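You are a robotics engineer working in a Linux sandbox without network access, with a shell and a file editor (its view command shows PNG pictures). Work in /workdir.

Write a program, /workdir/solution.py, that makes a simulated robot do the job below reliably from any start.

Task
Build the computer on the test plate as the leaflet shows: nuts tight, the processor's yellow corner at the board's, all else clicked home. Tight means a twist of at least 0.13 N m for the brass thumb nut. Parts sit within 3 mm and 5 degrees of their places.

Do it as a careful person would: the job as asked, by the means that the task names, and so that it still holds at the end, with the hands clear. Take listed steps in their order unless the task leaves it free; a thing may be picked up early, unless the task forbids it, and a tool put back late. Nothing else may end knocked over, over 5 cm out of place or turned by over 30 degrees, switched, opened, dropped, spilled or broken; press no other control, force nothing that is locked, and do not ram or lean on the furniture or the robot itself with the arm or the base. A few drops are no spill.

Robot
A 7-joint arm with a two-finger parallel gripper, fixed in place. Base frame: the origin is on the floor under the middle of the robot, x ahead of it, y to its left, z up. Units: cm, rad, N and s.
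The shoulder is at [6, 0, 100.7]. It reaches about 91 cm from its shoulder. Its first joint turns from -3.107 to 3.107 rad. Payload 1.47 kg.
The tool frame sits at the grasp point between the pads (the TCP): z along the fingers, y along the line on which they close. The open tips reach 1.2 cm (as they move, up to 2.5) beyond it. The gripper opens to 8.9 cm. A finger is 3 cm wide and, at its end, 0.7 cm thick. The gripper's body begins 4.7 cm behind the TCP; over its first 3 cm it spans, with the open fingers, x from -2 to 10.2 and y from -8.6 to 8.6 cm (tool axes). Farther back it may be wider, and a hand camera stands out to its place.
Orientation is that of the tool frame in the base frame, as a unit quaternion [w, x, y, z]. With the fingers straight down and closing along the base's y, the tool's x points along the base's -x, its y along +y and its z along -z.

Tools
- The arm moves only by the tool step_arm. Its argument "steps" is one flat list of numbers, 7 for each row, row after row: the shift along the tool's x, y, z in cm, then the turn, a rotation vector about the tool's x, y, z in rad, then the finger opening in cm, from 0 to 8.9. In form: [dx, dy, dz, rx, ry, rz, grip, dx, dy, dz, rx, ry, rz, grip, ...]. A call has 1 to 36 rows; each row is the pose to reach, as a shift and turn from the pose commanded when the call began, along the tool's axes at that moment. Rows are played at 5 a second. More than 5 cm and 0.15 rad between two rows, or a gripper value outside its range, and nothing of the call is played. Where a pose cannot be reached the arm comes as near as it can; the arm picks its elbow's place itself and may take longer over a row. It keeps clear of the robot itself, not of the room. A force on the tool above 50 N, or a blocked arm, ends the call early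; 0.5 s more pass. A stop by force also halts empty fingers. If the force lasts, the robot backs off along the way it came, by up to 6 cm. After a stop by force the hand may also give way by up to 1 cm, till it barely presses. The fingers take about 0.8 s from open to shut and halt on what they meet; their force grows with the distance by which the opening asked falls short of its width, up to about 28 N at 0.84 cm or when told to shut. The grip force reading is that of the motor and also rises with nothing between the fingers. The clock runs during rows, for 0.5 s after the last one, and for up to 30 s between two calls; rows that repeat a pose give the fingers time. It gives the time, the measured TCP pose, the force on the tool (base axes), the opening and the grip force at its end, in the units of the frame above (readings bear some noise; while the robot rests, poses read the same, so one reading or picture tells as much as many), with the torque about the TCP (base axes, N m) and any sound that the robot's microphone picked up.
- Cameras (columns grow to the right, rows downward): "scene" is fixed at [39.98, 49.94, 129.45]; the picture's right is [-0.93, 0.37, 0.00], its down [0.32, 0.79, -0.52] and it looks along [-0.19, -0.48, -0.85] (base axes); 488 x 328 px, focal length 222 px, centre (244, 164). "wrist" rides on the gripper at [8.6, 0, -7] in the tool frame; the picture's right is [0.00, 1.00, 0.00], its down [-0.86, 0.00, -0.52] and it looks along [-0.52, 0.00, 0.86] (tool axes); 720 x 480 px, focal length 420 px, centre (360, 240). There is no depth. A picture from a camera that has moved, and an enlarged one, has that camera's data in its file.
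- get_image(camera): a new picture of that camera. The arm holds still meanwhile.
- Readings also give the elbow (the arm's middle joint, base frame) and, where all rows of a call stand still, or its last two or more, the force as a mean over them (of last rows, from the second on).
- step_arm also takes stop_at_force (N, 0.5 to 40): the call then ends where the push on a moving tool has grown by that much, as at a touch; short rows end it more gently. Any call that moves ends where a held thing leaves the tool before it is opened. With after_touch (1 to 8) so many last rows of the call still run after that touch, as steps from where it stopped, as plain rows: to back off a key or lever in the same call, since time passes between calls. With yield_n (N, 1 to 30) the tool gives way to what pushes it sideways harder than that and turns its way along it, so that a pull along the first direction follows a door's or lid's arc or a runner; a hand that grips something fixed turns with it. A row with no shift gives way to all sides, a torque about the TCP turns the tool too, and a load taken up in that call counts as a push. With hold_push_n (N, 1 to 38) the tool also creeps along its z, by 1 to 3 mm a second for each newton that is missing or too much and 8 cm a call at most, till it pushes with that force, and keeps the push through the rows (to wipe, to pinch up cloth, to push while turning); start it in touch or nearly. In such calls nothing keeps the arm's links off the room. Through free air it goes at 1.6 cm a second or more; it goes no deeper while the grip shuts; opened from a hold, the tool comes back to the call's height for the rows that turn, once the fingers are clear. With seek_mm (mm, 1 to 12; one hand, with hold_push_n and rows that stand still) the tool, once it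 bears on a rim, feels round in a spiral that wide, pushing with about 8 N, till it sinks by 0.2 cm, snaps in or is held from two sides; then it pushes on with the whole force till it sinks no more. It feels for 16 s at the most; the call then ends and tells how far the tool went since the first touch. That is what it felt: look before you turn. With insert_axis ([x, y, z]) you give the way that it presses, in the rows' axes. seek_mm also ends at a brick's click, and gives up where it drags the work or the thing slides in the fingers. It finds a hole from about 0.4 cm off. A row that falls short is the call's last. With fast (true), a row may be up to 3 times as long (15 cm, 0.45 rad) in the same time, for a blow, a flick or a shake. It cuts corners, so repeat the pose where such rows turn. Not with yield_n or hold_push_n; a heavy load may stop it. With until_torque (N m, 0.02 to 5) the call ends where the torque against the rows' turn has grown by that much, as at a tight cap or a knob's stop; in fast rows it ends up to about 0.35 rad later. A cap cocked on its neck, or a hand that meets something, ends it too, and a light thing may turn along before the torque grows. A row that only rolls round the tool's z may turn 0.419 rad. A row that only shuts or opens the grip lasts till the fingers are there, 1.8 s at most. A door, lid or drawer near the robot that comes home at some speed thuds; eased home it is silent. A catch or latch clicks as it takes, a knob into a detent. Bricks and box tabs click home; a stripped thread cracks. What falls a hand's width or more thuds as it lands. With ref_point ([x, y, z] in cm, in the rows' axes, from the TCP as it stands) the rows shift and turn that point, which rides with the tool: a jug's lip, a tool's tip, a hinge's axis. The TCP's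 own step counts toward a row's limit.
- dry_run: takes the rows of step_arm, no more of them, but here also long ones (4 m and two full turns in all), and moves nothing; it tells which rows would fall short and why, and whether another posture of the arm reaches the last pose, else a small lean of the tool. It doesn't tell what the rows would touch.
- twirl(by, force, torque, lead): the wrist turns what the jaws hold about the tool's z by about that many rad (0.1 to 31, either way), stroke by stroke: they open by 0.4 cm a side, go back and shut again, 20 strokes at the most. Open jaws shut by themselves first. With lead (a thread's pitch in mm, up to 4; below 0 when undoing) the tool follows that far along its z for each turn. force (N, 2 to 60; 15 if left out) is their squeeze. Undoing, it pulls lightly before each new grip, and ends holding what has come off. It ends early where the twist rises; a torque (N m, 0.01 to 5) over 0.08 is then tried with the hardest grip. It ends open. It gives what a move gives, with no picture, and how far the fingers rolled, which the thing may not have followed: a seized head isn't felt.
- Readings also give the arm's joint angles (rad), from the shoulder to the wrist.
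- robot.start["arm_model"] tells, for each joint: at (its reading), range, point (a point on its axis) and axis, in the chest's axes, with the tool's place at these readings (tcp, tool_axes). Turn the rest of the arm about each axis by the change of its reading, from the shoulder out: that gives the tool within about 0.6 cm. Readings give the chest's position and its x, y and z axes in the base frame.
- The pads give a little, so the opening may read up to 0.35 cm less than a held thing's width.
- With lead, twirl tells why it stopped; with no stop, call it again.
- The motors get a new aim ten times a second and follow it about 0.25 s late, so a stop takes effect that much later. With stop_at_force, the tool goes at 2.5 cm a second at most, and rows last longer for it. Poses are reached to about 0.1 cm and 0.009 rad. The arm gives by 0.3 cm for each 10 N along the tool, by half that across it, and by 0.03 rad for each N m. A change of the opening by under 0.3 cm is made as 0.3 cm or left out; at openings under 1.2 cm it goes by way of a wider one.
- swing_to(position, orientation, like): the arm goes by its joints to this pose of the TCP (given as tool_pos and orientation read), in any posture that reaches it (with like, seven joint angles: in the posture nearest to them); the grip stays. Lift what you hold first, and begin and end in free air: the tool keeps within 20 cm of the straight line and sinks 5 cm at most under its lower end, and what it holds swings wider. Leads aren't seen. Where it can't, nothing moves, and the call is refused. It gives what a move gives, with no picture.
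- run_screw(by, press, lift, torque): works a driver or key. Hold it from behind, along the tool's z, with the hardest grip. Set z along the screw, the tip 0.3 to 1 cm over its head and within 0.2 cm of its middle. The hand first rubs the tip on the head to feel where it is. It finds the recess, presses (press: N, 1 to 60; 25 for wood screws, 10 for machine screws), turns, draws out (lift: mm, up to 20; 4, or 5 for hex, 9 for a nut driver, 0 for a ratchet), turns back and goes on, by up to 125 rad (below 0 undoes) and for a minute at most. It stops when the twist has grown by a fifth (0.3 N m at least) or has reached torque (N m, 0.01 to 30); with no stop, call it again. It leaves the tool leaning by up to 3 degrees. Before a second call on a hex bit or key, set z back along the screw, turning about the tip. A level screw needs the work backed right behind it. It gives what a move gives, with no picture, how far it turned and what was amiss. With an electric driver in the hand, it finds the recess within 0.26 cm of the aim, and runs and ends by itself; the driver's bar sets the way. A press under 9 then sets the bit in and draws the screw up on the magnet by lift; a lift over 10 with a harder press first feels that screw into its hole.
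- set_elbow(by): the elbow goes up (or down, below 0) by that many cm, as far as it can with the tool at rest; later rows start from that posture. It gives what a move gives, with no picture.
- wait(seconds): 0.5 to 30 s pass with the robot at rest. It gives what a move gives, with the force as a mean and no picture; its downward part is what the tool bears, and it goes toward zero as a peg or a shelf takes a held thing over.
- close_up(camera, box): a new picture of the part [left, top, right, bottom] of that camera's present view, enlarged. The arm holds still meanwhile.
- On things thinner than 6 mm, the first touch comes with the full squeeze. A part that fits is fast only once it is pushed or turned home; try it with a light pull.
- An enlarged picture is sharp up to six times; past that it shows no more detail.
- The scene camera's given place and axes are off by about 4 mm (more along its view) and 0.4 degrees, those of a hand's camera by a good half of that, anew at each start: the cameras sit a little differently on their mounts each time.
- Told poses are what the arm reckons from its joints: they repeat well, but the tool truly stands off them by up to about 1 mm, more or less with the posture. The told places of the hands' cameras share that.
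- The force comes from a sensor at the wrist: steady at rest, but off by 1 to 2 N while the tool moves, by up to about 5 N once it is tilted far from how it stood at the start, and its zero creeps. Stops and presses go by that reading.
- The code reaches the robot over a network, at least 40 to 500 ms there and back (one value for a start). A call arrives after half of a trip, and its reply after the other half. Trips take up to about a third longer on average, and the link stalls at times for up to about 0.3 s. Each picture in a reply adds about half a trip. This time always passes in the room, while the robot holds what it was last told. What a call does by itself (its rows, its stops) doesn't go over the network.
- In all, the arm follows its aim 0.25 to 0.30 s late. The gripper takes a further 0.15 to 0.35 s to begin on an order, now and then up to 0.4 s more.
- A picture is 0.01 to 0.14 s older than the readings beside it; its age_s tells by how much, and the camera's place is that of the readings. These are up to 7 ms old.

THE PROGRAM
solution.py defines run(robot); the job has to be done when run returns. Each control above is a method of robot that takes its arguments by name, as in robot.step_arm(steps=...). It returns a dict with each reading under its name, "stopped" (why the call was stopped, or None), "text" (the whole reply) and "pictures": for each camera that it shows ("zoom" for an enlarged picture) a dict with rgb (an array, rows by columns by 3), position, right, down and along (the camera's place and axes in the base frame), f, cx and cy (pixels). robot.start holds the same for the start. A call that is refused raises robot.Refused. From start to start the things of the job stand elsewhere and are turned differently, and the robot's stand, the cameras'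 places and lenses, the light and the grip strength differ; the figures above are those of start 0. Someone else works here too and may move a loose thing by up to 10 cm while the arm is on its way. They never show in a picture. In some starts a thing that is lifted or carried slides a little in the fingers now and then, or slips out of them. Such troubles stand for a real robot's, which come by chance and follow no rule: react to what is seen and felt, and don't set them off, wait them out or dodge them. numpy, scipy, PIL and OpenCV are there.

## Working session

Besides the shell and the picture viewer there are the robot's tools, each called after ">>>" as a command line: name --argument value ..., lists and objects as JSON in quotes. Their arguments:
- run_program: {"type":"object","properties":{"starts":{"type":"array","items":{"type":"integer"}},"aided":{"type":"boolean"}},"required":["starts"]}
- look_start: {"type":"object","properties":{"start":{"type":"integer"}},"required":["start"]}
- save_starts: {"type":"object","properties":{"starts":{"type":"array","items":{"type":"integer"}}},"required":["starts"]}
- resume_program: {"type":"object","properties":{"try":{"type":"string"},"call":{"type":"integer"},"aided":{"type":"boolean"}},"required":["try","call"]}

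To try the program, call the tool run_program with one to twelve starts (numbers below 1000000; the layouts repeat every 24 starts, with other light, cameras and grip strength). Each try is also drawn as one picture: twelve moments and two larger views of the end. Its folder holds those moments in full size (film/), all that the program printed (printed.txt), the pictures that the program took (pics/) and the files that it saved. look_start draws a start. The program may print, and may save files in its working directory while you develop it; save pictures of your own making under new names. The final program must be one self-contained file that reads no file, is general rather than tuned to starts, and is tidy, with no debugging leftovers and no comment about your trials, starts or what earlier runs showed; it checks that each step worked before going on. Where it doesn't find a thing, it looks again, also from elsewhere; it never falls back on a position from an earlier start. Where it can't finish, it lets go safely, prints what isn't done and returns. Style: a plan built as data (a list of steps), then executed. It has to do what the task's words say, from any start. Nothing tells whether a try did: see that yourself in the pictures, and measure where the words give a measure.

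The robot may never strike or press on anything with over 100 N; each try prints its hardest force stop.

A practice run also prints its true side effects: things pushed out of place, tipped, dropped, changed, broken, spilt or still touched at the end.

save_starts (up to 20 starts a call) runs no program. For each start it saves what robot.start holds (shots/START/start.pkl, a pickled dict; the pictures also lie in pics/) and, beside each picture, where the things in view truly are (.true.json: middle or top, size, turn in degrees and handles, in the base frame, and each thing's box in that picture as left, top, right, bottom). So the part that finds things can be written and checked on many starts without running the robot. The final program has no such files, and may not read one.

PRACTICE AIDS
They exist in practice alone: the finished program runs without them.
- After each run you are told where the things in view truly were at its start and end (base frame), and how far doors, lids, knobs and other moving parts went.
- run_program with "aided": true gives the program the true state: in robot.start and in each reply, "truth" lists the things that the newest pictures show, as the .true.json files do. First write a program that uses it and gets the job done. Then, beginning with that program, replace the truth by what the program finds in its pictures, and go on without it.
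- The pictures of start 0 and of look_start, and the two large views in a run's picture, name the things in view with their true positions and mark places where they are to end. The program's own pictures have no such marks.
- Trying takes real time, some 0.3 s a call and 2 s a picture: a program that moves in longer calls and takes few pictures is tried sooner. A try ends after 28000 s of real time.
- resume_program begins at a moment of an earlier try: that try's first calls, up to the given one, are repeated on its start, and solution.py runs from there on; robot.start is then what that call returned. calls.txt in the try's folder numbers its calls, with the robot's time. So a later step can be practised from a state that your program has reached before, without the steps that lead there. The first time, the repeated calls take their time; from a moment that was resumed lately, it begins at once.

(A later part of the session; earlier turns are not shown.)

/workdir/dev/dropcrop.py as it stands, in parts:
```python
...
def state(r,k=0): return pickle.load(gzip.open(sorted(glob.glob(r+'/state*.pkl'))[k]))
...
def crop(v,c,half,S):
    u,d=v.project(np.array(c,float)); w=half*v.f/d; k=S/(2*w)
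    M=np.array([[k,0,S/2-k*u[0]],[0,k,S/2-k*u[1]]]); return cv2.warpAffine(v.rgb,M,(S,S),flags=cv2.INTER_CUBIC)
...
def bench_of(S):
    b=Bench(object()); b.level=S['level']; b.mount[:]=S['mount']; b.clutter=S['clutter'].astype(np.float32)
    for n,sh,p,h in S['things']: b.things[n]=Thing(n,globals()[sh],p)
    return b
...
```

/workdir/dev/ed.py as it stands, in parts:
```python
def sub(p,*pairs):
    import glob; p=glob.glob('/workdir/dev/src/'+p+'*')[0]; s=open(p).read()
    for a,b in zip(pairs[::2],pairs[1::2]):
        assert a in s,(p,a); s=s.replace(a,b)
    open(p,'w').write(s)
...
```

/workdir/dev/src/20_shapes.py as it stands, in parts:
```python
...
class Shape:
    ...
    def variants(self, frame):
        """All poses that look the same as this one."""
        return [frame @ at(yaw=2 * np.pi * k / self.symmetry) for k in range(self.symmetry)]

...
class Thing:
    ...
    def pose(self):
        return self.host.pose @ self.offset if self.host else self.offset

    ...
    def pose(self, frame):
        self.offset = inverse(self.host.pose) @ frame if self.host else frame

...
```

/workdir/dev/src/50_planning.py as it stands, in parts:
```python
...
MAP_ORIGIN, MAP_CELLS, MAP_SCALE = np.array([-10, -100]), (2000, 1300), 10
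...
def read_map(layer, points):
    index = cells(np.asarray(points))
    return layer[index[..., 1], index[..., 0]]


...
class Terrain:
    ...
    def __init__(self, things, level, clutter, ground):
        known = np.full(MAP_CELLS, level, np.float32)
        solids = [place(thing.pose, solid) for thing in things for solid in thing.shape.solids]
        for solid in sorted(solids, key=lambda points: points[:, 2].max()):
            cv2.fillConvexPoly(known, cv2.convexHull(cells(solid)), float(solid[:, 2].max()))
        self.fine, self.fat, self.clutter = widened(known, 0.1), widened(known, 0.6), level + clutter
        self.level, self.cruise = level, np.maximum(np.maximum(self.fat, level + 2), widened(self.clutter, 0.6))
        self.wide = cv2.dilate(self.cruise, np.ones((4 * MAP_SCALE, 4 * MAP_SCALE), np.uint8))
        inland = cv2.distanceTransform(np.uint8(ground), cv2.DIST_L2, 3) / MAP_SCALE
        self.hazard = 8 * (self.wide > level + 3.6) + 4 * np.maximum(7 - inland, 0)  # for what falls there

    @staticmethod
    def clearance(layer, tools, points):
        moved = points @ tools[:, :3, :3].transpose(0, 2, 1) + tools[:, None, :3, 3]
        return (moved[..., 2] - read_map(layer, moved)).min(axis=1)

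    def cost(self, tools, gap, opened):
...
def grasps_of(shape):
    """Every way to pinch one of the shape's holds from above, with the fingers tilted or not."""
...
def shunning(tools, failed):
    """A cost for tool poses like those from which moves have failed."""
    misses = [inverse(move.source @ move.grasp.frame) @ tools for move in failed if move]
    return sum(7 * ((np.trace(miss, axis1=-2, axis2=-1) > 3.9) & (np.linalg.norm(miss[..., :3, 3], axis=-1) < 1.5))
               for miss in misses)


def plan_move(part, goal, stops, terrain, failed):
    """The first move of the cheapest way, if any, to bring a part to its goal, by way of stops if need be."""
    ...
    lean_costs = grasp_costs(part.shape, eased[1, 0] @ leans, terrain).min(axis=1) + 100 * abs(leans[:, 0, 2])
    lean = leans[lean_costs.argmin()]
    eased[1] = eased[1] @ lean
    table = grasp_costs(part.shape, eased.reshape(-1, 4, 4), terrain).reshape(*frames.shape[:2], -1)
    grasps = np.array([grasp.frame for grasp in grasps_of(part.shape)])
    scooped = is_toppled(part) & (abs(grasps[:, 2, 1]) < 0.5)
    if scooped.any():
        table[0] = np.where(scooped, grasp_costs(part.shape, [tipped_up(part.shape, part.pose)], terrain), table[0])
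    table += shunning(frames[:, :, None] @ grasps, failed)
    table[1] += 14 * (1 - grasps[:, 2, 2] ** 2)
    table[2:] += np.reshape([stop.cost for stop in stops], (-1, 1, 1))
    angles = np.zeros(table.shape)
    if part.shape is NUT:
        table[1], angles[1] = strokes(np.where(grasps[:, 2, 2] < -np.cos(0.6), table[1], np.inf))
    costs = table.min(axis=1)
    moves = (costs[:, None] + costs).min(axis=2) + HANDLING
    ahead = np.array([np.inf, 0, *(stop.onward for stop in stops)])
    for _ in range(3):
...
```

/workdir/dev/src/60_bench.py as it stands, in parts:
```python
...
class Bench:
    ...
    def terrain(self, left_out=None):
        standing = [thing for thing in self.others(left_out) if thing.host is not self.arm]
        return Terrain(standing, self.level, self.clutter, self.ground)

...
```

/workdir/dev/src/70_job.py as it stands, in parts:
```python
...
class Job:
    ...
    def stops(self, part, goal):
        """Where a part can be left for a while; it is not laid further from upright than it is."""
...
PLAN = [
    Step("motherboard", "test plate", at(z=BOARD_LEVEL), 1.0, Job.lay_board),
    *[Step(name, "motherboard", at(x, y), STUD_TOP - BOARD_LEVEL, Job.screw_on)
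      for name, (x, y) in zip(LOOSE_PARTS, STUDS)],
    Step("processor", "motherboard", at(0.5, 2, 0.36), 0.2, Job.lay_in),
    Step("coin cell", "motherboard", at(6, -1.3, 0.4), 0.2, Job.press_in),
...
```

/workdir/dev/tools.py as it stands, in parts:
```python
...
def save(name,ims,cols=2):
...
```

>>> run_program --starts '[2000,2001,2002,2003,2004,2005,2006,2007,2008,2009,2010,2011]' --aided false

```text
start 2000: the program ran to its end; ended at 1589 s after 846 calls; force stops 0; side effects: none; picture: runs/061_start2000/film.png
truly, at the start (base frame, cm): test plate middle [67.5, 25.9, 75.5], turned 2.0 degrees; motherboard middle [62.8, 52.1, 78.1], turned -96.0 degrees; processor middle [60.0, -6.0, 76.0], turned -95.0 degrees; brass thumb nut middle [44.6, 34.8, 75.0], turned -88.0 degrees; brass thumb nut middle [52.3, 31.5, 75.0], turned -86.0 degrees; brass thumb nut middle [50.9, 24.3, 75.0], turned -157.0 degrees; brass thumb nut middle [42.8, 16.1, 75.0], turned -117.0 degrees; heat sink middle [48.5, -3.0, 75.5], turned -49.0 degrees; processor fan middle [52.1, -16.1, 74.7], turned 71.0 degrees; red memory module middle [60.2, 5.0, 76.4], turned -95.0 degrees; red memory module middle [64.2, 4.7, 76.4], turned -95.0 degrees; yellow power module middle [50.5, 12.9, 74.6], turned -151.0 degrees; purple licence dongle middle [71.7, -7.0, 76.9], turned -95.0 degrees; blue graphics card middle [72.2, 4.0, 77.7], turned 175.0 degrees; relay middle [47.1, -24.9, 75.1], turned -87.0 degrees; fuse pack middle [53.8, -24.7, 74.9], turned -94.0 degrees
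truly, at the end (base frame, cm): test plate middle [67.4, 25.8, 75.5], turned 2.0 degrees; motherboard middle [67.4, 25.8, 77.6], turned 2.0 degrees; brass thumb nut middle [57.6, 33.9, 77.2], turned 25.0 degrees; brass thumb nut middle [77.2, 17.7, 77.2], turned -68.0 degrees; brass thumb nut middle [58.2, 16.9, 77.2], turned -49.0 degrees; brass thumb nut middle [76.5, 34.7, 77.2], turned 108.0 degrees; coin cell middle [73.5, 24.7, 76.8], turned -88.0 degrees; heat sink middle [67.8, 27.8, 78.5], turned 2.0 degrees; processor fan middle [67.8, 27.8, 80.4], turned 92.0 degrees; red memory module middle [67.7, 19.0, 78.0], turned 2.0 degrees; red memory module middle [67.6, 21.5, 78.0], turned 2.0 degrees; yellow power module middle [76.5, 27.6, 78.2], turned -178.0 degrees; purple licence dongle middle [73.4, 30.9, 78.7], turned 2.0 degrees; blue graphics card middle [60.6, 26.7, 79.3], turned 2.0 degrees; parts holder middle [66.1, 1.3, 75.3], turned -95.0 degrees; leaflet middle [94.5, 24.9, 87.3], turned -88.0 degrees

start 2001: the program did not end by itself; ended at 898 s after 401 calls; force stops 0; side effects: none; picture: runs/061_start2001/film.png
truly, at the start (base frame, cm): test plate middle [63.5, 32.6, 75.5], turned -82.0 degrees; motherboard middle [64.8, 61.9, 78.1], turned -88.0 degrees; processor middle [58.0, -3.3, 76.0], turned -89.0 degrees; brass thumb nut middle [48.6, 54.5, 75.0], turned -87.0 degrees; brass thumb nut middle [45.0, 39.2, 75.0], turned 46.0 degrees; brass thumb nut middle [43.4, 35.0, 75.0], turned -167.0 degrees; brass thumb nut middle [45.1, 25.2, 75.0], turned -102.0 degrees; coin cell middle [64.0, -3.2, 76.0], turned -89.0 degrees; heat sink middle [47.5, 11.4, 75.5], turned 82.0 degrees; processor fan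 middle [45.8, -3.9, 74.7], turned 121.0 degrees; red memory module middle [57.1, 7.7, 76.4], turned -89.0 degrees; red memory module middle [61.1, 7.7, 76.4], turned -89.0 degrees; yellow power module middle [82.9, 5.8, 74.6], turned -18.0 degrees; purple licence dongle middle [69.7, -3.1, 76.9], turned -89.0 degrees; blue graphics card middle [69.1, 7.9, 77.7], turned -179.0 degrees; relay middle [47.1, -14.9, 75.1], turned -87.0 degrees
truly, at the end (base frame, cm): test plate middle [63.5, 32.6, 75.5], turned -82.0 degrees; motherboard middle [63.5, 32.6, 77.6], turned -81.0 degrees; processor middle [58.0, -3.3, 76.0], turned -89.0 degrees; brass thumb nut middle [45.0, 39.2, 75.0], turned 46.0 degrees; heat sink middle [47.5, 11.4, 75.5], turned 82.0 degrees; processor fan middle [45.8, -3.9, 74.7], turned 121.0 degrees; red memory module middle [57.1, 7.7, 76.4], turned -89.0 degrees; red memory module middle [61.1, 7.7, 76.4], turned -89.0 degrees; yellow power module middle [82.9, 5.8, 74.6], turned -18.0 degrees; blue graphics card middle [69.1, 7.9, 77.7], turned -179.0 degrees; board rest middle [64.8, 61.9, 75.2], turned -88.0 degrees; parts holder middle [63.3, 4.6, 75.3], turned -89.0 degrees
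truly, parts that move: spares box right front ear turns from 90 (shut) to 0 (open) degrees: -0 at the start, -0 to -0 on the way, -0 at the end

start 2002: the program ran to its end; ended at 1588 s after 801 calls; force stops 0; side effects: none; picture: runs/061_start2002/film.png
truly, at the start (base frame, cm): test plate middle [51.3, 30.0, 75.5], turned -89.0 degrees; motherboard middle [56.0, 57.6, 78.1], turned -94.0 degrees; processor middle [53.8, -3.9, 76.0], turned -95.0 degrees; brass thumb nut middle [35.5, 20.1, 75.0], turned -39.0 degrees; brass thumb nut middle [46.9, 11.2, 75.0], turned 87.0 degrees; coin cell middle [59.7, -4.4, 76.0], turned -95.0 degrees; heat sink middle [36.5, 8.9, 75.5], turned 70.0 degrees; processor fan middle [35.6, -7.7, 74.7], turned -21.0 degrees; red memory module middle [54.0, 7.2, 76.4], turned -95.0 degrees; red memory module middle [58.0, 6.8, 76.4], turned -95.0 degrees; yellow power module middle [45.2, -1.4, 74.6], turned 29.0 degrees; purple licence dongle middle [65.4, -4.9, 76.9], turned -95.0 degrees; blue graphics card middle [66.0, 6.1, 77.7], turned 175.0 degrees; parts holder middle [59.9, 3.4, 75.3], turned -95.0 degrees; fuse pack middle [43.8, -19.7, 74.9], turned -94.0 degrees; sensor pack middle [50.5, -19.7, 75.1], turned -88.0 degrees
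truly, at the end (base frame, cm): test plate middle [51.3, 29.9, 75.5], turned -89.0 degrees; motherboard middle [51.2, 29.8, 77.6], turned -89.0 degrees; brass thumb nut middle [60.0, 20.6, 77.2], turned -58.0 degrees; brass thumb nut middle [59.6, 39.6, 77.2], turned 7.0 degrees; brass thumb nut middle [43.0, 20.1, 77.2], turned 67.0 degrees; brass thumb nut middle [42.6, 39.1, 77.2], turned -123.0 degrees; coin cell middle [50.1, 23.8, 76.8], turned -73.0 degrees; heat sink middle [53.2, 29.4, 78.5], turned 92.0 degrees; processor fan middle [53.2, 29.4, 80.4], turned 1.0 degrees; red memory module middle [44.4, 29.7, 78.0], turned -89.0 degrees; red memory module middle [46.9, 29.7, 78.0], turned -89.0 degrees; yellow power module middle [52.9, 20.7, 78.2], turned -88.0 degrees; purple licence dongle middle [56.2, 23.7, 78.7], turned -88.0 degrees; blue graphics card middle [52.3, 36.6, 79.3], turned -88.0 degrees; board rest middle [56.0, 57.6, 75.2], turned -94.0 degrees; leaflet middle [84.7, 34.6, 87.3], turned -97.0 degrees
truly, parts that move: spares box right front ear turns from 90 (shut) to 0 (open) degrees: -0 at the start, -0 to -0 on the way, -0 at the end; spares box inner wall turns from 90 (shut) to 0 (open) degrees: 0 at the start, 0 to 0 on the way, 0 at the end; spares box wall top turns from 90 (shut) to 0 (open) degrees: -0 at the start, -0 to -0 on the way, -0 at the end; spares box left front ear turns from 90 (shut) to 0 (open) degrees: -0 at the start, -0 to -0 on the way, -0 at the end

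start 2003: the program ran to its end; ended at 1501 s after 745 calls; force stops 0; side effects: none; picture: runs/061_start2003/film.png
truly, at the start (base frame, cm): test plate middle [49.9, 36.4, 75.5], turned -85.0 degrees; motherboard middle [44.6, 66.2, 78.1], turned -92.0 degrees; processor middle [46.1, 3.2, 76.0], turned -90.0 degrees; brass thumb nut middle [32.0, 54.7, 75.0], turned 161.0 degrees; brass thumb nut middle [31.6, 42.3, 75.0], turned -164.0 degrees; brass thumb nut middle [35.5, 36.1, 75.0], turned 139.0 degrees; brass thumb nut middle [29.0, 29.2, 75.0], turned 154.0 degrees; coin cell middle [52.1, 3.2, 76.0], turned -90.0 degrees; heat sink middle [31.7, 20.2, 75.5], turned -175.0 degrees; processor fan middle [36.5, 11.7, 74.7], turned 114.0 degrees; red memory module middle [45.4, 14.2, 76.4], turned -90.0 degrees; red memory module middle [49.4, 14.2, 76.4], turned -90.0 degrees; yellow power module middle [73.6, 3.2, 74.6], turned 43.0 degrees; purple licence dongle middle [57.8, 3.2, 76.9], turned -90.0 degrees; blue graphics card middle [57.4, 14.2, 77.7], turned 180.0 degrees
truly, at the end (base frame, cm): test plate middle [49.9, 36.3, 75.5], turned -85.0 degrees; motherboard middle [49.8, 36.3, 77.6], turned -85.0 degrees; brass thumb nut middle [57.5, 46.5, 77.2], turned -92.0 degrees; brass thumb nut middle [42.2, 26.1, 77.2], turned -40.0 degrees; brass thumb nut middle [59.1, 27.6, 77.2], turned -138.0 degrees; brass thumb nut middle [40.6, 45.0, 77.2], turned -85.0 degrees; coin cell middle [49.0, 30.2, 76.8], turned -70.0 degrees; heat sink middle [51.8, 36.0, 78.5], turned -85.0 degrees; processor fan middle [51.8, 36.0, 80.4], turned 95.0 degrees; red memory module middle [43.0, 35.7, 78.0], turned -85.0 degrees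; red memory module middle [45.5, 35.9, 78.0], turned -85.0 degrees; yellow power module middle [52.1, 27.3, 78.2], turned 95.0 degrees; purple licence dongle middle [55.1, 30.5, 78.7], turned -85.0 degrees; blue graphics card middle [50.4, 43.1, 79.3], turned -85.0 degrees; leaflet middle [78.3, 39.3, 87.3], turned -86.0 degrees; board rest middle [44.6, 66.3, 75.2], turned -92.0 degrees
truly, parts that move: spares box inner wall turns from 90 (shut) to 0 (open) degrees: 0 at the start, 0 to 0 on the way, 0 at the end; spares box right front ear turns from 90 (shut) to 0 (open) degrees: -0 at the start, -0 to -0 on the way, -0 at the end; spares box front wall turns from 90 (shut) to 0 (open) degrees: -0 at the start, -0 to -0 on the way, -0 at the end; spares box wall top turns from 90 (shut) to 0 (open) degrees: -0 at the start, -0 to -0 on the way, -0 at the end; spares box left front ear turns from 90 (shut) to 0 (open) degrees: -0 at the start, -0 to -0 on the way, -0 at the end

start 2004: the program ran to its end; ended at 1363 s after 709 calls; force stops 0; side effects: none; picture: runs/061_start2004/film.png
truly, at the start (base frame, cm): test plate middle [58.8, 25.7, 75.5], turned -88.0 degrees; motherboard middle [54.5, 51.9, 78.1], turned -91.0 degrees; processor middle [57.1, -8.2, 76.0], turned -86.0 degrees; brass thumb nut middle [39.0, 41.4, 75.0], turned 90.0 degrees; brass thumb nut middle [43.1, 14.7, 75.0], turned 93.0 degrees; brass thumb nut middle [41.8, 27.3, 75.0], turned 164.0 degrees; brass thumb nut middle [41.9, 20.9, 75.0], turned 7.0 degrees; coin cell middle [63.1, -7.7, 76.0], turned -86.0 degrees; heat sink middle [45.4, 7.3, 75.5], turned -173.0 degrees; processor fan middle [45.4, -2.7, 74.7], turned 46.0 degrees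; red memory module middle [55.6, 2.8, 76.4], turned -86.0 degrees; red memory module middle [59.6, 3.1, 76.4], turned -86.0 degrees; yellow power module middle [36.3, 21.7, 74.6], turned 5.0 degrees; purple licence dongle middle [68.7, -7.3, 76.9], turned -86.0 degrees; blue graphics card middle [67.5, 3.6, 77.7], turned -176.0 degrees; parts holder middle [62.0, 0.0, 75.3], turned -86.0 degrees
truly, at the end (base frame, cm): test plate middle [58.8, 25.7, 75.5], turned -88.0 degrees; motherboard middle [58.9, 25.6, 77.6], turned -88.0 degrees; brass thumb nut middle [67.7, 16.5, 77.2], turned 178.0 degrees; brass thumb nut middle [67.0, 35.5, 77.2], turned -131.0 degrees; brass thumb nut middle [50.0, 34.9, 77.2], turned -77.0 degrees; brass thumb nut middle [50.7, 15.9, 77.2], turned 101.0 degrees; coin cell middle [57.8, 19.6, 76.8], turned -57.0 degrees; heat sink middle [60.9, 25.2, 78.5], turned -88.0 degrees; processor fan middle [60.9, 25.2, 80.4], turned 92.0 degrees; red memory module middle [52.1, 25.4, 78.0], turned -88.0 degrees; red memory module middle [54.6, 25.5, 78.0], turned -88.0 degrees; yellow power module middle [60.7, 16.5, 78.2], turned -88.0 degrees; purple licence dongle middle [63.9, 19.6, 78.7], turned -88.0 degrees; blue graphics card middle [59.9, 32.5, 79.3], turned -88.0 degrees; board rest middle [54.5, 51.9, 75.2], turned -91.0 degrees; leaflet middle [86.9, 32.5, 87.3], turned -87.0 degrees

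start 2005: the program ran to its end; ended at 1847 s after 927 calls; force stops 0; side effects: none; picture: runs/061_start2005/film.png
truly, at the start (base frame, cm): test plate middle [54.7, 43.8, 75.5], turned 177.0 degrees; motherboard middle [56.2, 71.2, 78.1], turned -105.0 degrees; processor middle [50.1, 10.7, 76.0], turned -87.0 degrees; brass thumb nut middle [32.7, 40.2, 75.0], turned -120.0 degrees; brass thumb nut middle [37.6, 37.3, 75.0], turned 80.0 degrees; coin cell middle [56.0, 11.1, 76.0], turned -87.0 degrees; heat sink middle [39.7, 25.2, 75.5], turned -124.0 degrees; processor fan middle [37.3, 10.6, 74.7], turned -31.0 degrees; red memory module middle [48.7, 21.7, 76.4], turned -87.0 degrees; red memory module middle [52.7, 21.9, 76.4], turned -87.0 degrees; yellow power module middle [73.3, 10.7, 74.6], turned -68.0 degrees; purple licence dongle middle [61.7, 11.4, 76.9], turned -87.0 degrees; blue graphics card middle [60.7, 22.4, 77.7], turned -177.0 degrees; parts holder middle [55.1, 18.8, 75.3], turned -87.0 degrees; fuse pack middle [43.8, -4.7, 74.9], turned -94.0 degrees; relay middle [37.1, -4.9, 75.1], turned -87.0 degrees
truly, at the end (base frame, cm): test plate middle [54.7, 43.7, 75.5], turned 177.0 degrees; motherboard middle [54.7, 43.8, 77.6], turned 177.0 degrees; brass thumb nut middle [44.8, 35.7, 77.2], turned 176.0 degrees; brass thumb nut middle [63.8, 34.8, 77.2], turned -7.0 degrees; coin cell middle [48.7, 45.4, 76.8], turned 110.0 degrees; heat sink middle [54.1, 41.9, 78.5], turned 178.0 degrees; processor fan middle [54.1, 41.9, 80.4], turned -92.0 degrees; red memory module middle [55.0, 50.6, 78.0], turned 177.0 degrees; red memory module middle [54.9, 48.1, 78.0], turned 177.0 degrees; yellow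 power module middle [45.4, 42.7, 78.2], turned -3.0 degrees; purple licence dongle middle [48.2, 39.3, 78.7], turned 177.0 degrees; blue graphics card middle [61.4, 42.3, 79.3], turned 177.0 degrees; leaflet middle [83.5, 38.4, 87.3], turned -87.0 degrees; parts holder middle [54.9, 18.8, 75.3], turned -87.0 degrees; board rest middle [56.2, 71.2, 75.2], turned -105.0 degrees
truly, parts that move: spares box inner wall turns from 90 (shut) to 0 (open) degrees: 0 at the start, 0 to 0 on the way, 0 at the end; spares box wall top turns from 90 (shut) to 0 (open) degrees: -0 at the start, -0 to -0 on the way, -0 at the end; spares box right side turns from 90 (shut) to 0 (open) degrees: 0 at the start, 0 to 0 on the way, 0 at the end; spares box right front ear turns from 90 (shut) to 0 (open) degrees: -0 at the start, -0 to -0 on the way, -0 at the end; spares box front wall turns from 90 (shut) to 0 (open) degrees: -0 at the start, -0 to -0 on the way, -0 at the end; spares box left front ear turns from 90 (shut) to 0 (open) degrees: -0 at the start, -0 to -0 on the way, -0 at the end

start 2006: the program ran to its end; ended at 1428 s after 659 calls; force stops 0; side effects: none; picture: runs/061_start2006/film.png
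truly, at the start (base frame, cm): test plate middle [58.0, 26.2, 75.5], turned -88.0 degrees; motherboard middle [57.2, 55.7, 78.1], turned -114.0 degrees; processor middle [58.3, -8.3, 76.0], turned -95.0 degrees; brass thumb nut middle [44.1, 19.8, 75.0], turned 137.0 degrees; coin cell middle [64.2, -8.8, 76.0], turned -95.0 degrees; heat sink middle [41.9, 7.1, 75.5], turned -36.0 degrees; processor fan middle [42.6, -3.3, 74.7], turned -143.0 degrees; red memory module middle [58.5, 2.7, 76.4], turned -95.0 degrees; red memory module middle [62.5, 2.4, 76.4], turned -95.0 degrees; yellow power module middle [50.6, -8.0, 74.6], turned 92.0 degrees; purple licence dongle middle [69.9, -9.3, 76.9], turned -95.0 degrees; blue graphics card middle [70.4, 1.7, 77.7], turned 175.0 degrees; parts holder middle [64.4, -1.0, 75.3], turned -95.0 degrees; fuse pack middle [48.8, -19.7, 74.9], turned -94.0 degrees; relay middle [42.1, -19.9, 75.1], turned -87.0 degrees; sensor pack middle [55.5, -19.7, 75.1], turned -88.0 degrees
truly, at the end (base frame, cm): test plate middle [57.9, 26.1, 75.5], turned -88.0 degrees; motherboard middle [57.9, 26.1, 77.6], turned -88.0 degrees; brass thumb nut middle [66.7, 16.9, 77.2], turned 30.0 degrees; brass thumb nut middle [66.1, 35.9, 77.2], turned 166.0 degrees; brass thumb nut middle [49.7, 16.4, 77.2], turned -107.0 degrees; brass thumb nut middle [49.1, 35.4, 77.2], turned 37.0 degrees; coin cell middle [56.7, 20.1, 76.8], turned -73.0 degrees; heat sink middle [59.9, 25.7, 78.5], turned 92.0 degrees; processor fan middle [59.9, 25.7, 80.4], turned -178.0 degrees; red memory module middle [51.1, 25.9, 78.0], turned -88.0 degrees; red memory module middle [53.6, 26.0, 78.0], turned -88.0 degrees; yellow power module middle [59.6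, 17.0, 78.2], turned 91.0 degrees; purple licence dongle middle [62.9, 20.1, 78.7], turned -88.0 degrees; blue graphics card middle [58.9, 32.9, 79.3], turned -89.0 degrees; board rest middle [57.2, 55.7, 75.2], turned -114.0 degrees; leaflet middle [86.7, 40.0, 87.3], turned -87.0 degrees
truly, parts that move: spares box right front ear turns from 90 (shut) to 0 (open) degrees: -0 at the start, -0 to -0 on the way, -0 at the end; spares box inner wall turns from 90 (shut) to 0 (open) degrees: 0 at the start, 0 to 0 on the way, 0 at the end

start 2007: the program ran to its end; ended at 1775 s after 836 calls; force stops 0; side effects: none; picture: runs/061_start2007/film.png
truly, at the start (base frame, cm): test plate middle [54.6, 40.3, 75.5], turned -90.0 degrees; motherboard middle [53.4, 71.6, 78.1], turned -111.0 degrees; processor middle [48.0, 6.4, 76.0], turned -92.0 degrees; coin cell middle [54.0, 6.2, 76.0], turned -92.0 degrees; heat sink middle [32.8, 18.8, 75.5], turned -64.0 degrees; processor fan middle [35.1, 5.4, 74.7], turned -78.0 degrees; red memory module middle [47.7, 17.4, 76.4], turned -92.0 degrees; red memory module middle [51.7, 17.3, 76.4], turned -92.0 degrees; yellow power module middle [75.4, 25.8, 74.6], turned -21.0 degrees; purple licence dongle middle [59.7, 6.0, 76.9], turned -92.0 degrees; blue graphics card middle [59.6, 17.0, 77.7], turned 178.0 degrees; fuse pack middle [43.8, -4.7, 74.9], turned -94.0 degrees; sensor pack middle [50.5, -4.7, 75.1], turned -88.0 degrees; relay middle [37.1, -4.9, 75.1], turned -87.0 degrees; spares box inner wall middle [49.6, -13.3, 74.1], turned to 0.0 degrees (shut 90.0, open 0.0); bulb pack middle [57.2, -4.7, 75.0], turned -92.0 degrees
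truly, at the end (base frame, cm): test plate middle [54.6, 40.2, 75.5], turned -90.0 degrees; motherboard middle [54.6, 40.2, 77.6], turned -90.0 degrees; brass thumb nut middle [46.1, 30.7, 77.2], turned -1.0 degrees; brass thumb nut middle [46.0, 49.7, 77.2], turned -50.0 degrees; brass thumb nut middle [63.0, 49.7, 77.2], turned -129.0 degrees; brass thumb nut middle [63.1, 30.7, 77.2], turned -15.0 degrees; coin cell middle [53.3, 34.2, 76.8], turned -76.0 degrees; heat sink middle [56.6, 39.7, 78.5], turned -90.0 degrees; processor fan middle [56.6, 39.7, 80.4], turned -90.0 degrees; red memory module middle [47.8, 40.2, 78.0], turned -90.0 degrees; red memory module middle [50.3, 40.2, 78.0], turned -90.0 degrees; yellow power module middle [56.1, 31.0, 78.2], turned 90.0 degrees; purple licence dongle middle [59.5, 34.0, 78.7], turned -90.0 degrees; blue graphics card middle [55.8, 47.0, 79.3], turned -90.0 degrees; leaflet middle [80.9, 53.4, 87.3], turned -82.0 degrees; board rest middle [53.4, 71.6, 75.2], turned -111.0 degrees
truly, parts that move: spares box inner wall turns from 90 (shut) to 0 (open) degrees: 0 at the start, 0 to 0 on the way, 0 at the end; spares box right side turns from 90 (shut) to 0 (open) degrees: 0 at the start, 0 to 0 on the way, 0 at the end; spares box right front ear turns from 90 (shut) to 0 (open) degrees: -0 at the start, -0 to -0 on the way, -0 at the end; spares box front wall turns from 90 (shut) to 0 (open) degrees: -0 at the start, -0 to -0 on the way, -0 at the end; spares box wall top turns from 90 (shut) to 0 (open) degrees: -0 at the start, -0 to -0 on the way, -0 at the end

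start 2008: the program ran to its end; ended at 1574 s after 760 calls; force stops 0; side effects: none; picture: runs/061_start2008/film.png
truly, at the start (base frame, cm): test plate middle [63.6, 22.4, 75.5], turned -175.0 degrees; motherboard middle [63.8, 49.4, 78.1], turned -72.0 degrees; processor middle [58.3, -12.5, 76.0], turned -91.0 degrees; brass thumb nut middle [46.8, 35.9, 75.0], turned -150.0 degrees; brass thumb nut middle [42.9, 27.0, 75.0], turned 21.0 degrees; brass thumb nut middle [47.1, 22.3, 75.0], turned 168.0 degrees; brass thumb nut middle [40.2, 4.9, 75.0], turned -55.0 degrees; coin cell middle [64.3, -12.6, 76.0], turned -91.0 degrees; heat sink middle [48.4, 4.4, 75.5], turned -147.0 degrees; processor fan middle [49.8, -13.9, 74.7], turned 55.0 degrees; red memory module middle [57.8, -1.5, 76.4], turned -91.0 degrees; red memory module middle [61.8, -1.6, 76.4], turned -91.0 degrees; yellow power module middle [78.9, -9.9, 74.6], turned 121.0 degrees; purple licence dongle middle [70.0, -12.8, 76.9], turned -91.0 degrees; blue graphics card middle [69.8, -1.7, 77.7], turned 179.0 degrees; parts holder middle [64.0, -4.8, 75.3], turned -91.0 degrees
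truly, at the end (base frame, cm): test plate middle [63.5, 22.3, 75.5], turned -175.0 degrees; motherboard middle [63.5, 22.3, 77.6], turned -175.0 degrees; brass thumb nut middle [54.9, 13.0, 77.2], turned 111.0 degrees; brass thumb nut middle [73.8, 14.8, 77.2], turned -140.0 degrees; coin cell middle [57.4, 23.0, 76.8], turned -70.0 degrees; heat sink middle [63.2, 20.2, 78.5], turned -175.0 degrees; processor fan middle [63.2, 20.2, 80.4], turned 95.0 degrees; red memory module middle [62.9, 29.1, 78.0], turned -175.0 degrees; red memory module middle [63.1, 26.6, 78.0], turned -175.0 degrees; yellow power module middle [54.5, 19.9, 78.2], turned -175.0 degrees; purple licence dongle middle [57.8, 16.9, 78.7], turned -175.0 degrees; blue graphics card middle [70.4, 21.7, 79.3], turned -175.0 degrees; leaflet middle [93.5, 34.1, 87.3], turned -99.0 degrees; parts holder middle [63.9, -4.8, 75.3], turned -91.0 degrees; board rest middle [63.8, 49.4, 75.2], turned -72.0 degrees
truly, parts that move: spares box right front ear turns from 90 (shut) to 0 (open) degrees: -0 at the start, -0 to -0 on the way, -0 at the end; spares box inner wall turns from 90 (shut) to 0 (open) degrees: 0 at the start, 0 to 0 on the way, 0 at the end; spares box wall top turns from 90 (shut) to 0 (open) degrees: -0 at the start, -0 to -0 on the way, -0 at the end; spares box left front ear turns from 90 (shut) to 0 (open) degrees: -0 at the start, -0 to -0 on the way, -0 at the end

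start 2009: the program ran to its end; ended at 1653 s after 717 calls; force stops 0; side effects: none; picture: runs/061_start2009/film.png
truly, at the start (base frame, cm): test plate middle [47.9, 32.9, 75.5], turned -96.0 degrees; motherboard middle [56.4, 60.0, 78.1], turned -94.0 degrees; processor middle [46.2, -2.4, 76.0], turned -102.0 degrees; brass thumb nut middle [32.5, 37.5, 75.0], turned 146.0 degrees; brass thumb nut middle [33.6, 28.7, 75.0], turned -176.0 degrees; brass thumb nut middle [32.9, 24.0, 75.0], turned -143.0 degrees; coin cell middle [52.0, -3.7, 76.0], turned -102.0 degrees; heat sink middle [32.0, 13.2, 75.5], turned -122.0 degrees; processor fan middle [79.1, 2.0, 74.7], turned 124.0 degrees; red memory module middle [47.8, 8.5, 76.4], turned -102.0 degrees; red memory module middle [51.7, 7.6, 76.4], turned -102.0 degrees; yellow power module middle [37.6, 2.4, 74.6], turned 155.0 degrees; purple licence dongle middle [57.6, -4.9, 76.9], turned -102.0 degrees; blue graphics card middle [59.5, 6.0, 77.7], turned 168.0 degrees; parts holder middle [53.2, 4.1, 75.3], turned -102.0 degrees
truly, at the end (base frame, cm): test plate middle [47.9, 32.8, 75.5], turned -96.0 degrees; motherboard middle [47.8, 32.8, 77.6], turned -96.0 degrees; brass thumb nut middle [55.3, 22.4, 77.2], turned -82.0 degrees; brass thumb nut middle [38.4, 24.3, 77.2], turned -130.0 degrees; brass thumb nut middle [57.4, 41.3, 77.2], turned -47.0 degrees; brass thumb nut middle [40.5, 43.2, 77.2], turned -21.0 degrees; coin cell middle [45.8, 26.9, 76.8], turned -96.0 degrees; heat sink middle [49.7, 32.0, 78.5], turned -97.0 degrees; processor fan middle [49.7, 32.0, 80.4], turned 83.0 degrees; red memory module middle [41.0, 33.5, 78.0], turned -96.0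 degrees; red memory module middle [43.5, 33.2, 78.0], turned -96.0 degrees; yellow power module middle [48.3, 23.5, 78.2], turned -97.0 degrees; purple licence dongle middle [51.8, 26.0, 78.7], turned -96.0 degrees; blue graphics card middle [49.7, 39.4, 79.3], turned -96.0 degrees; board rest middle [56.4, 60.0, 75.2], turned -94.0 degrees; leaflet middle [80.9, 34.1, 87.3], turned -89.0 degrees
truly, parts that move: spares box right front ear turns from 90 (shut) to 0 (open) degrees: -0 at the start, -0 to -0 on the way, -0 at the end; spares box inner wall turns from 90 (shut) to 0 (open) degrees: 0 at the start, 0 to 0 on the way, 0 at the end; spares box left front ear turns from 90 (shut) to 0 (open) degrees: -0 at the start, -0 to -0 on the way, -0 at the end

start 2010: the program ran to its end; ended at 2081 s after 855 calls; force stops 0; side effects: none; picture: runs/061_start2010/film.png
truly, at the start (base frame, cm): test plate middle [67.4, 34.3, 75.5], turned -87.0 degrees; motherboard middle [66.7, 61.2, 78.1], turned -103.0 degrees; processor middle [66.6, -4.2, 76.0], turned -84.0 degrees; brass thumb nut middle [51.4, 40.5, 75.0], turned -121.0 degrees; brass thumb nut middle [47.3, 36.6, 75.0], turned -79.0 degrees; brass thumb nut middle [53.1, 31.7, 75.0], turned 175.0 degrees; brass thumb nut middle [49.2, 23.8, 75.0], turned 144.0 degrees; coin cell middle [72.6, -3.6, 76.0], turned -84.0 degrees; heat sink middle [56.1, 13.4, 75.5], turned -97.0 degrees; processor fan middle [48.7, 8.1, 74.7], turned 89.0 degrees; red memory module middle [64.8, 6.7, 76.4], turned -84.0 degrees; red memory module middle [68.8, 7.1, 76.4], turned -84.0 degrees; yellow power module middle [56.7, 4.0, 74.6], turned -107.0 degrees; purple licence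 dongle middle [78.2, -3.1, 76.9], turned -84.0 degrees; blue graphics card middle [76.7, 7.8, 77.7], turned -174.0 degrees
truly, at the end (base frame, cm): test plate middle [67.4, 34.3, 75.5], turned -87.0 degrees; motherboard middle [67.5, 34.3, 77.6], turned -87.0 degrees; brass thumb nut middle [76.4, 25.2, 77.2], turned -132.0 degrees; brass thumb nut middle [75.4, 44.2, 77.2], turned -71.0 degrees; brass thumb nut middle [59.4, 24.3, 77.2], turned -67.0 degrees; brass thumb nut middle [58.4, 43.3, 77.2], turned -83.0 degrees; coin cell middle [66.5, 28.2, 76.8], turned -57.0 degrees; heat sink middle [69.5, 33.9, 78.5], turned -87.0 degrees; processor fan middle [69.5, 33.9, 80.4], turned 93.0 degrees; red memory module middle [60.7, 34.0, 78.0], turned -87.0 degrees; red memory module middle [63.2, 34.1, 78.0], turned -87.0 degrees; yellow power module middle [69.4, 25.2, 78.2], turned -88.0 degrees; purple licence dongle middle [72.6, 28.4, 78.7], turned -87.0 degrees; blue graphics card middle [68.3, 41.1, 79.3], turned -87.0 degrees; board rest middle [66.6, 61.2, 75.2], turned -103.0 degrees; leaflet middle [98.7, 36.3, 87.3], turned -92.0 degrees
truly, parts that move: spares box right front ear turns from 90 (shut) to 0 (open) degrees: -0 at the start, -0 to -0 on the way, -0 at the end; spares box right side turns from 90 (shut) to 0 (open) degrees: 0 at the start, 0 to 0 on the way, 0 at the end; spares box inner wall turns from 90 (shut) to 0 (open) degrees: 0 at the start, 0 to 0 on the way, 0 at the end

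start 2011: the program ran to its end; ended at 1698 s after 832 calls; force stops 0; side effects: none; picture: runs/061_start2011/film.png
truly, at the start (base frame, cm): test plate middle [65.6, 24.0, 75.5], turned -91.0 degrees; motherboard middle [62.5, 51.5, 78.1], turned -93.0 degrees; processor middle [62.3, -10.1, 76.0], turned -102.0 degrees; brass thumb nut middle [50.6, 35.6, 75.0], turned 3.0 degrees; brass thumb nut middle [51.6, 26.9, 75.0], turned -148.0 degrees; brass thumb nut middle [47.7, 21.6, 75.0], turned 154.0 degrees; brass thumb nut middle [48.2, 12.2, 75.0], turned -70.0 degrees; coin cell middle [68.2, -11.3, 76.0], turned -102.0 degrees; heat sink middle [51.0, 3.8, 75.5], turned -85.0 degrees; processor fan middle [49.8, -8.3, 74.7], turned -177.0 degrees; red memory module middle [63.9, 0.8, 76.4], turned -102.0 degrees; red memory module middle [67.8, 0.0, 76.4], turned -102.0 degrees; yellow power module middle [86.1, -3.4, 74.6], turned -51.0 degrees; purple licence dongle middle [73.8, -12.5, 76.9], turned -102.0 degrees; blue graphics card middle [75.6, -1.6, 77.7], turned 168.0 degrees
truly, at the end (base frame, cm): test plate middle [65.5, 24.0, 75.5], turned -91.0 degrees; motherboard middle [65.6, 24.1, 77.6], turned -91.0 degrees; brass thumb nut middle [74.2, 33.3, 77.2], turned 6.0 degrees; brass thumb nut middle [56.8, 14.8, 77.2], turned -33.0 degrees; brass thumb nut middle [73.8, 14.4, 77.2], turned -102.0 degrees; brass thumb nut middle [57.2, 33.7, 77.2], turned 61.0 degrees; coin cell middle [64.2, 18.1, 76.8], turned -76.0 degrees; heat sink middle [67.6, 23.6, 78.5], turned -91.0 degrees; processor fan middle [67.6, 23.6, 80.4], turned 179.0 degrees; red memory module middle [58.8, 24.3, 78.0], turned -91.0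 degrees; red memory module middle [61.3, 24.2, 78.0], turned -91.0 degrees; yellow power module middle [66.9, 14.9, 78.2], turned -92.0 degrees; purple licence dongle middle [70.2, 17.7, 78.7], turned -92.0 degrees; blue graphics card middle [67.0, 30.9, 79.3], turned -91.0 degrees; board rest middle [62.5, 51.5, 75.2], turned -93.0 degrees; leaflet middle [96.2, 31.5, 87.3], turned -90.0 degrees
truly, parts that move: spares box right front ear turns from 90 (shut) to 0 (open) degrees: -0 at the start, -0 to -0 on the way, -0 at the end; spares box inner wall turns from 90 (shut) to 0 (open) degrees: 0 at the start, 0 to 0 on the way, 0 at the end; spares box left front ear turns from 90 (shut) to 0 (open) degrees: -0 at the start, -0 to -0 on the way, -0 at the end
```

```bash
cd /workdir/runs; for d in 061_*; do echo "$d: $(wc -c < $d/printed.txt) $(head -c 600 $d/printed.txt)"; done; ls 061_start2001; tail -8 061_start2001/calls.txt | cut -c1-300; nproc; free -g; df -h /workdir | tail -1
```

```text
061_start2000: 0 
061_start2001: 0 
061_start2002: 0 
061_start2003: 0 
061_start2004: 0 
061_start2005: 0 
061_start2006: 0 
061_start2007: 0 
061_start2008: 0 
061_start2009: 0 
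061_start2010: 0 
061_start2011: 0 
calls.txt
film
film.png
pics
printed.txt
solution.py
393 886.5 s step_arm
394 888.6 s step_arm
395 889.7 s step_arm
396 890.0 s get_image
397 892.8 s step_arm
398 896.7 s swing_to
399 897.7 s step_arm
400 898.0 s get_image
2
               total        used        free      shared  buff/cache   available
Mem:               3           0           3           0           0           3
Swap:              0           0           0
/dev/vda        252G   11G   71G  14% /
```

View /workdir/runs/061_start2001/film.png

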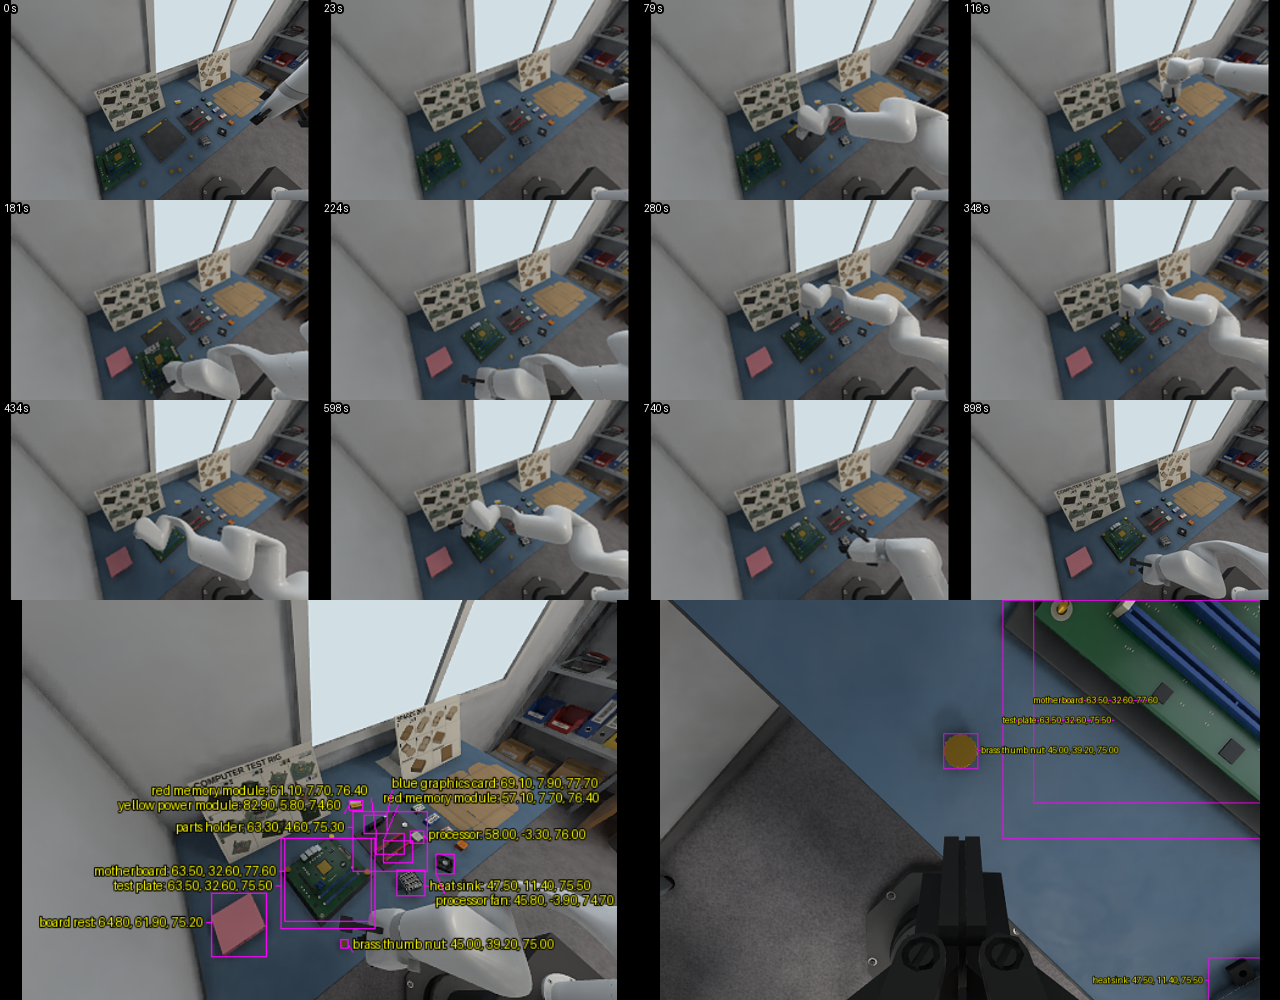

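```bash
cd /workdir/dev; cat > t_mem.py <<'EOF'
from cases import *
import tracemalloc
r=sorted(glob.glob('/workdir/runs/056_*'))[0]
for k,step in enumerate(PLAN):
    if step.part in('second nut','third nut','fourth nut'): continue
    S=state(r,k); b=bench_of(S); b.ground=np.unpackbits(S['ground']).reshape(MAP_CELLS)>0
    part=b.things[step.part]; goal=b.things[step.host].pose@step.seat; job=Job.__new__(Job); job.bench=b
    tracemalloc.start(); t0=time.time()
    T=b.terrain(part); st=job.stops(part,goal); m=plan_move(part,goal,st,T,[])
    cur,peak=tracemalloc.get_traced_memory(); tracemalloc.stop()
    print(step.part,len(st),len(grasps_of(part.shape)),'peak MB',peak>>20,'kept',cur>>20,'%.1fs'%(time.time()-t0))
EOF
python3 t_mem.py
```

```text
motherboard 1 80 peak MB 248 kept 99 0.9s
first nut 2 1240 peak MB 248 kept 99 7.1s
processor 24 240 peak MB 248 kept 99 1.4s
coin cell 2 60 peak MB 248 kept 99 0.9s
heat sink 12 240 peak MB 248 kept 99 1.7s
fan 6 80 peak MB 248 kept 99 0.8s
second memory module 0 1240 peak MB 248 kept 99 4.1s
first memory module 0 1240 peak MB 248 kept 99 3.6s
dongle 0 440 peak MB 248 kept 99 1.8s
power module 36 1091 peak MB 248 kept 99 7.3s
graphics card 0 840 peak MB 248 kept 99 3.2s
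```

```bash
cd /workdir/dev; cat > e1.py <<'EOF'
from ed import *
sub('50','''    table += shunning(frames[:, :, None] @ grasps, failed)
''','''    for row, variants in zip(table, frames):
        row += shunning(variants[:, None] @ grasps, failed)
''','''        known = np.full(MAP_CELLS, level, np.float32)
''','''        level = np.float32(level)
        known = np.full(MAP_CELLS, level)
''','''        self.hazard = 8 * (self.wide > level + 3.6) + 4 * np.maximum(7 - inland, 0)  # for what falls there
''','''        self.hazard = 8 * np.float32(self.wide > level + 3.6) + 4 * np.maximum(7 - inland, 0)  # for what falls there
''','''        moved = points @ tools[:, :3, :3].transpose(0, 2, 1) + tools[:, None, :3, 3]
        return (moved[..., 2] - read_map(layer, moved)).min(axis=1)
''','''        """How far above a map the nearest of these points of the hand is, for each tool pose."""
        batches = (points @ batch[:, :3, :3].transpose(0, 2, 1) + batch[:, None, :3, 3]
                   for batch in np.array_split(tools, 1 + len(tools) // 100))
        return np.concatenate([(moved[..., 2] - read_map(layer, moved)).min(axis=1) for moved in batches])
''')
EOF
python3 e1.py; python3 t_mem.py; grep -n "self.level\b" src/50_planning.py; python3 - <<'EOF'
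import numpy as np; print(np.__version__)
EOF
ls /workdir/runs/061_start2005/film /workdir/runs/061_start2005/pics | tail -22
```

```text
motherboard 1 80 peak MB 158 kept 59 0.8s
first nut 2 1240 peak MB 158 kept 60 7.7s
processor 24 240 peak MB 158 kept 59 1.3s
coin cell 2 60 peak MB 158 kept 59 0.8s
heat sink 12 240 peak MB 158 kept 59 1.7s
fan 6 80 peak MB 158 kept 59 0.7s
second memory module 0 1240 peak MB 158 kept 60 4.5s
first memory module 0 1240 peak MB 158 kept 59 4.1s
dongle 0 440 peak MB 158 kept 59 2.0s
power module 36 1091 peak MB 158 kept 60 7.5s
graphics card 0 840 peak MB 158 kept 60 3.4s
70:        self.level, self.cruise = level, np.maximum(np.maximum(self.fat, level + 2), widened(self.clutter, 0.6))
110:                top = max(end[2], self.level + max(height, least))
129:                                    + 0.4 * np.maximum(rows[:, 2] - self.level - 11, 0)).sum())
2.3.5
923_wrist.json
923_wrist.png
926_wrist.json
926_wrist.png
930_wrist.json
930_wrist.png
941_wrist.json
941_wrist.png
943_wrist.json
943_wrist.png
953_wrist.json
953_wrist.png
957_wrist.json
957_wrist.png
961_wrist.json
961_wrist.png
971_wrist.json
971_wrist.png
973_wrist.json
973_wrist.png
984_wrist.json
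984_wrist.png
```

```bash
cd /workdir/runs; ls 061_start2005/film; python3 - <<'EOF'
from PIL import Image
ims=[Image.open(f'/workdir/runs/061_start{s}/film.png').crop((0,600,1280,1000)) for s in (2005,2008)]
o=Image.new('RGB',(1280,800))
for i,m in enumerate(ims): o.paste(m,(0,400*i))
o.save('/workdir/view/a.png')
EOF
```

```text
00_0s.png
01_64s.png
02_149s.png
03_212s.png
04_299s.png
05_412s.png
06_647s.png
07_884s.png
08_1089s.png
09_1273s.png
10_1588s.png
11_1847s.png
```

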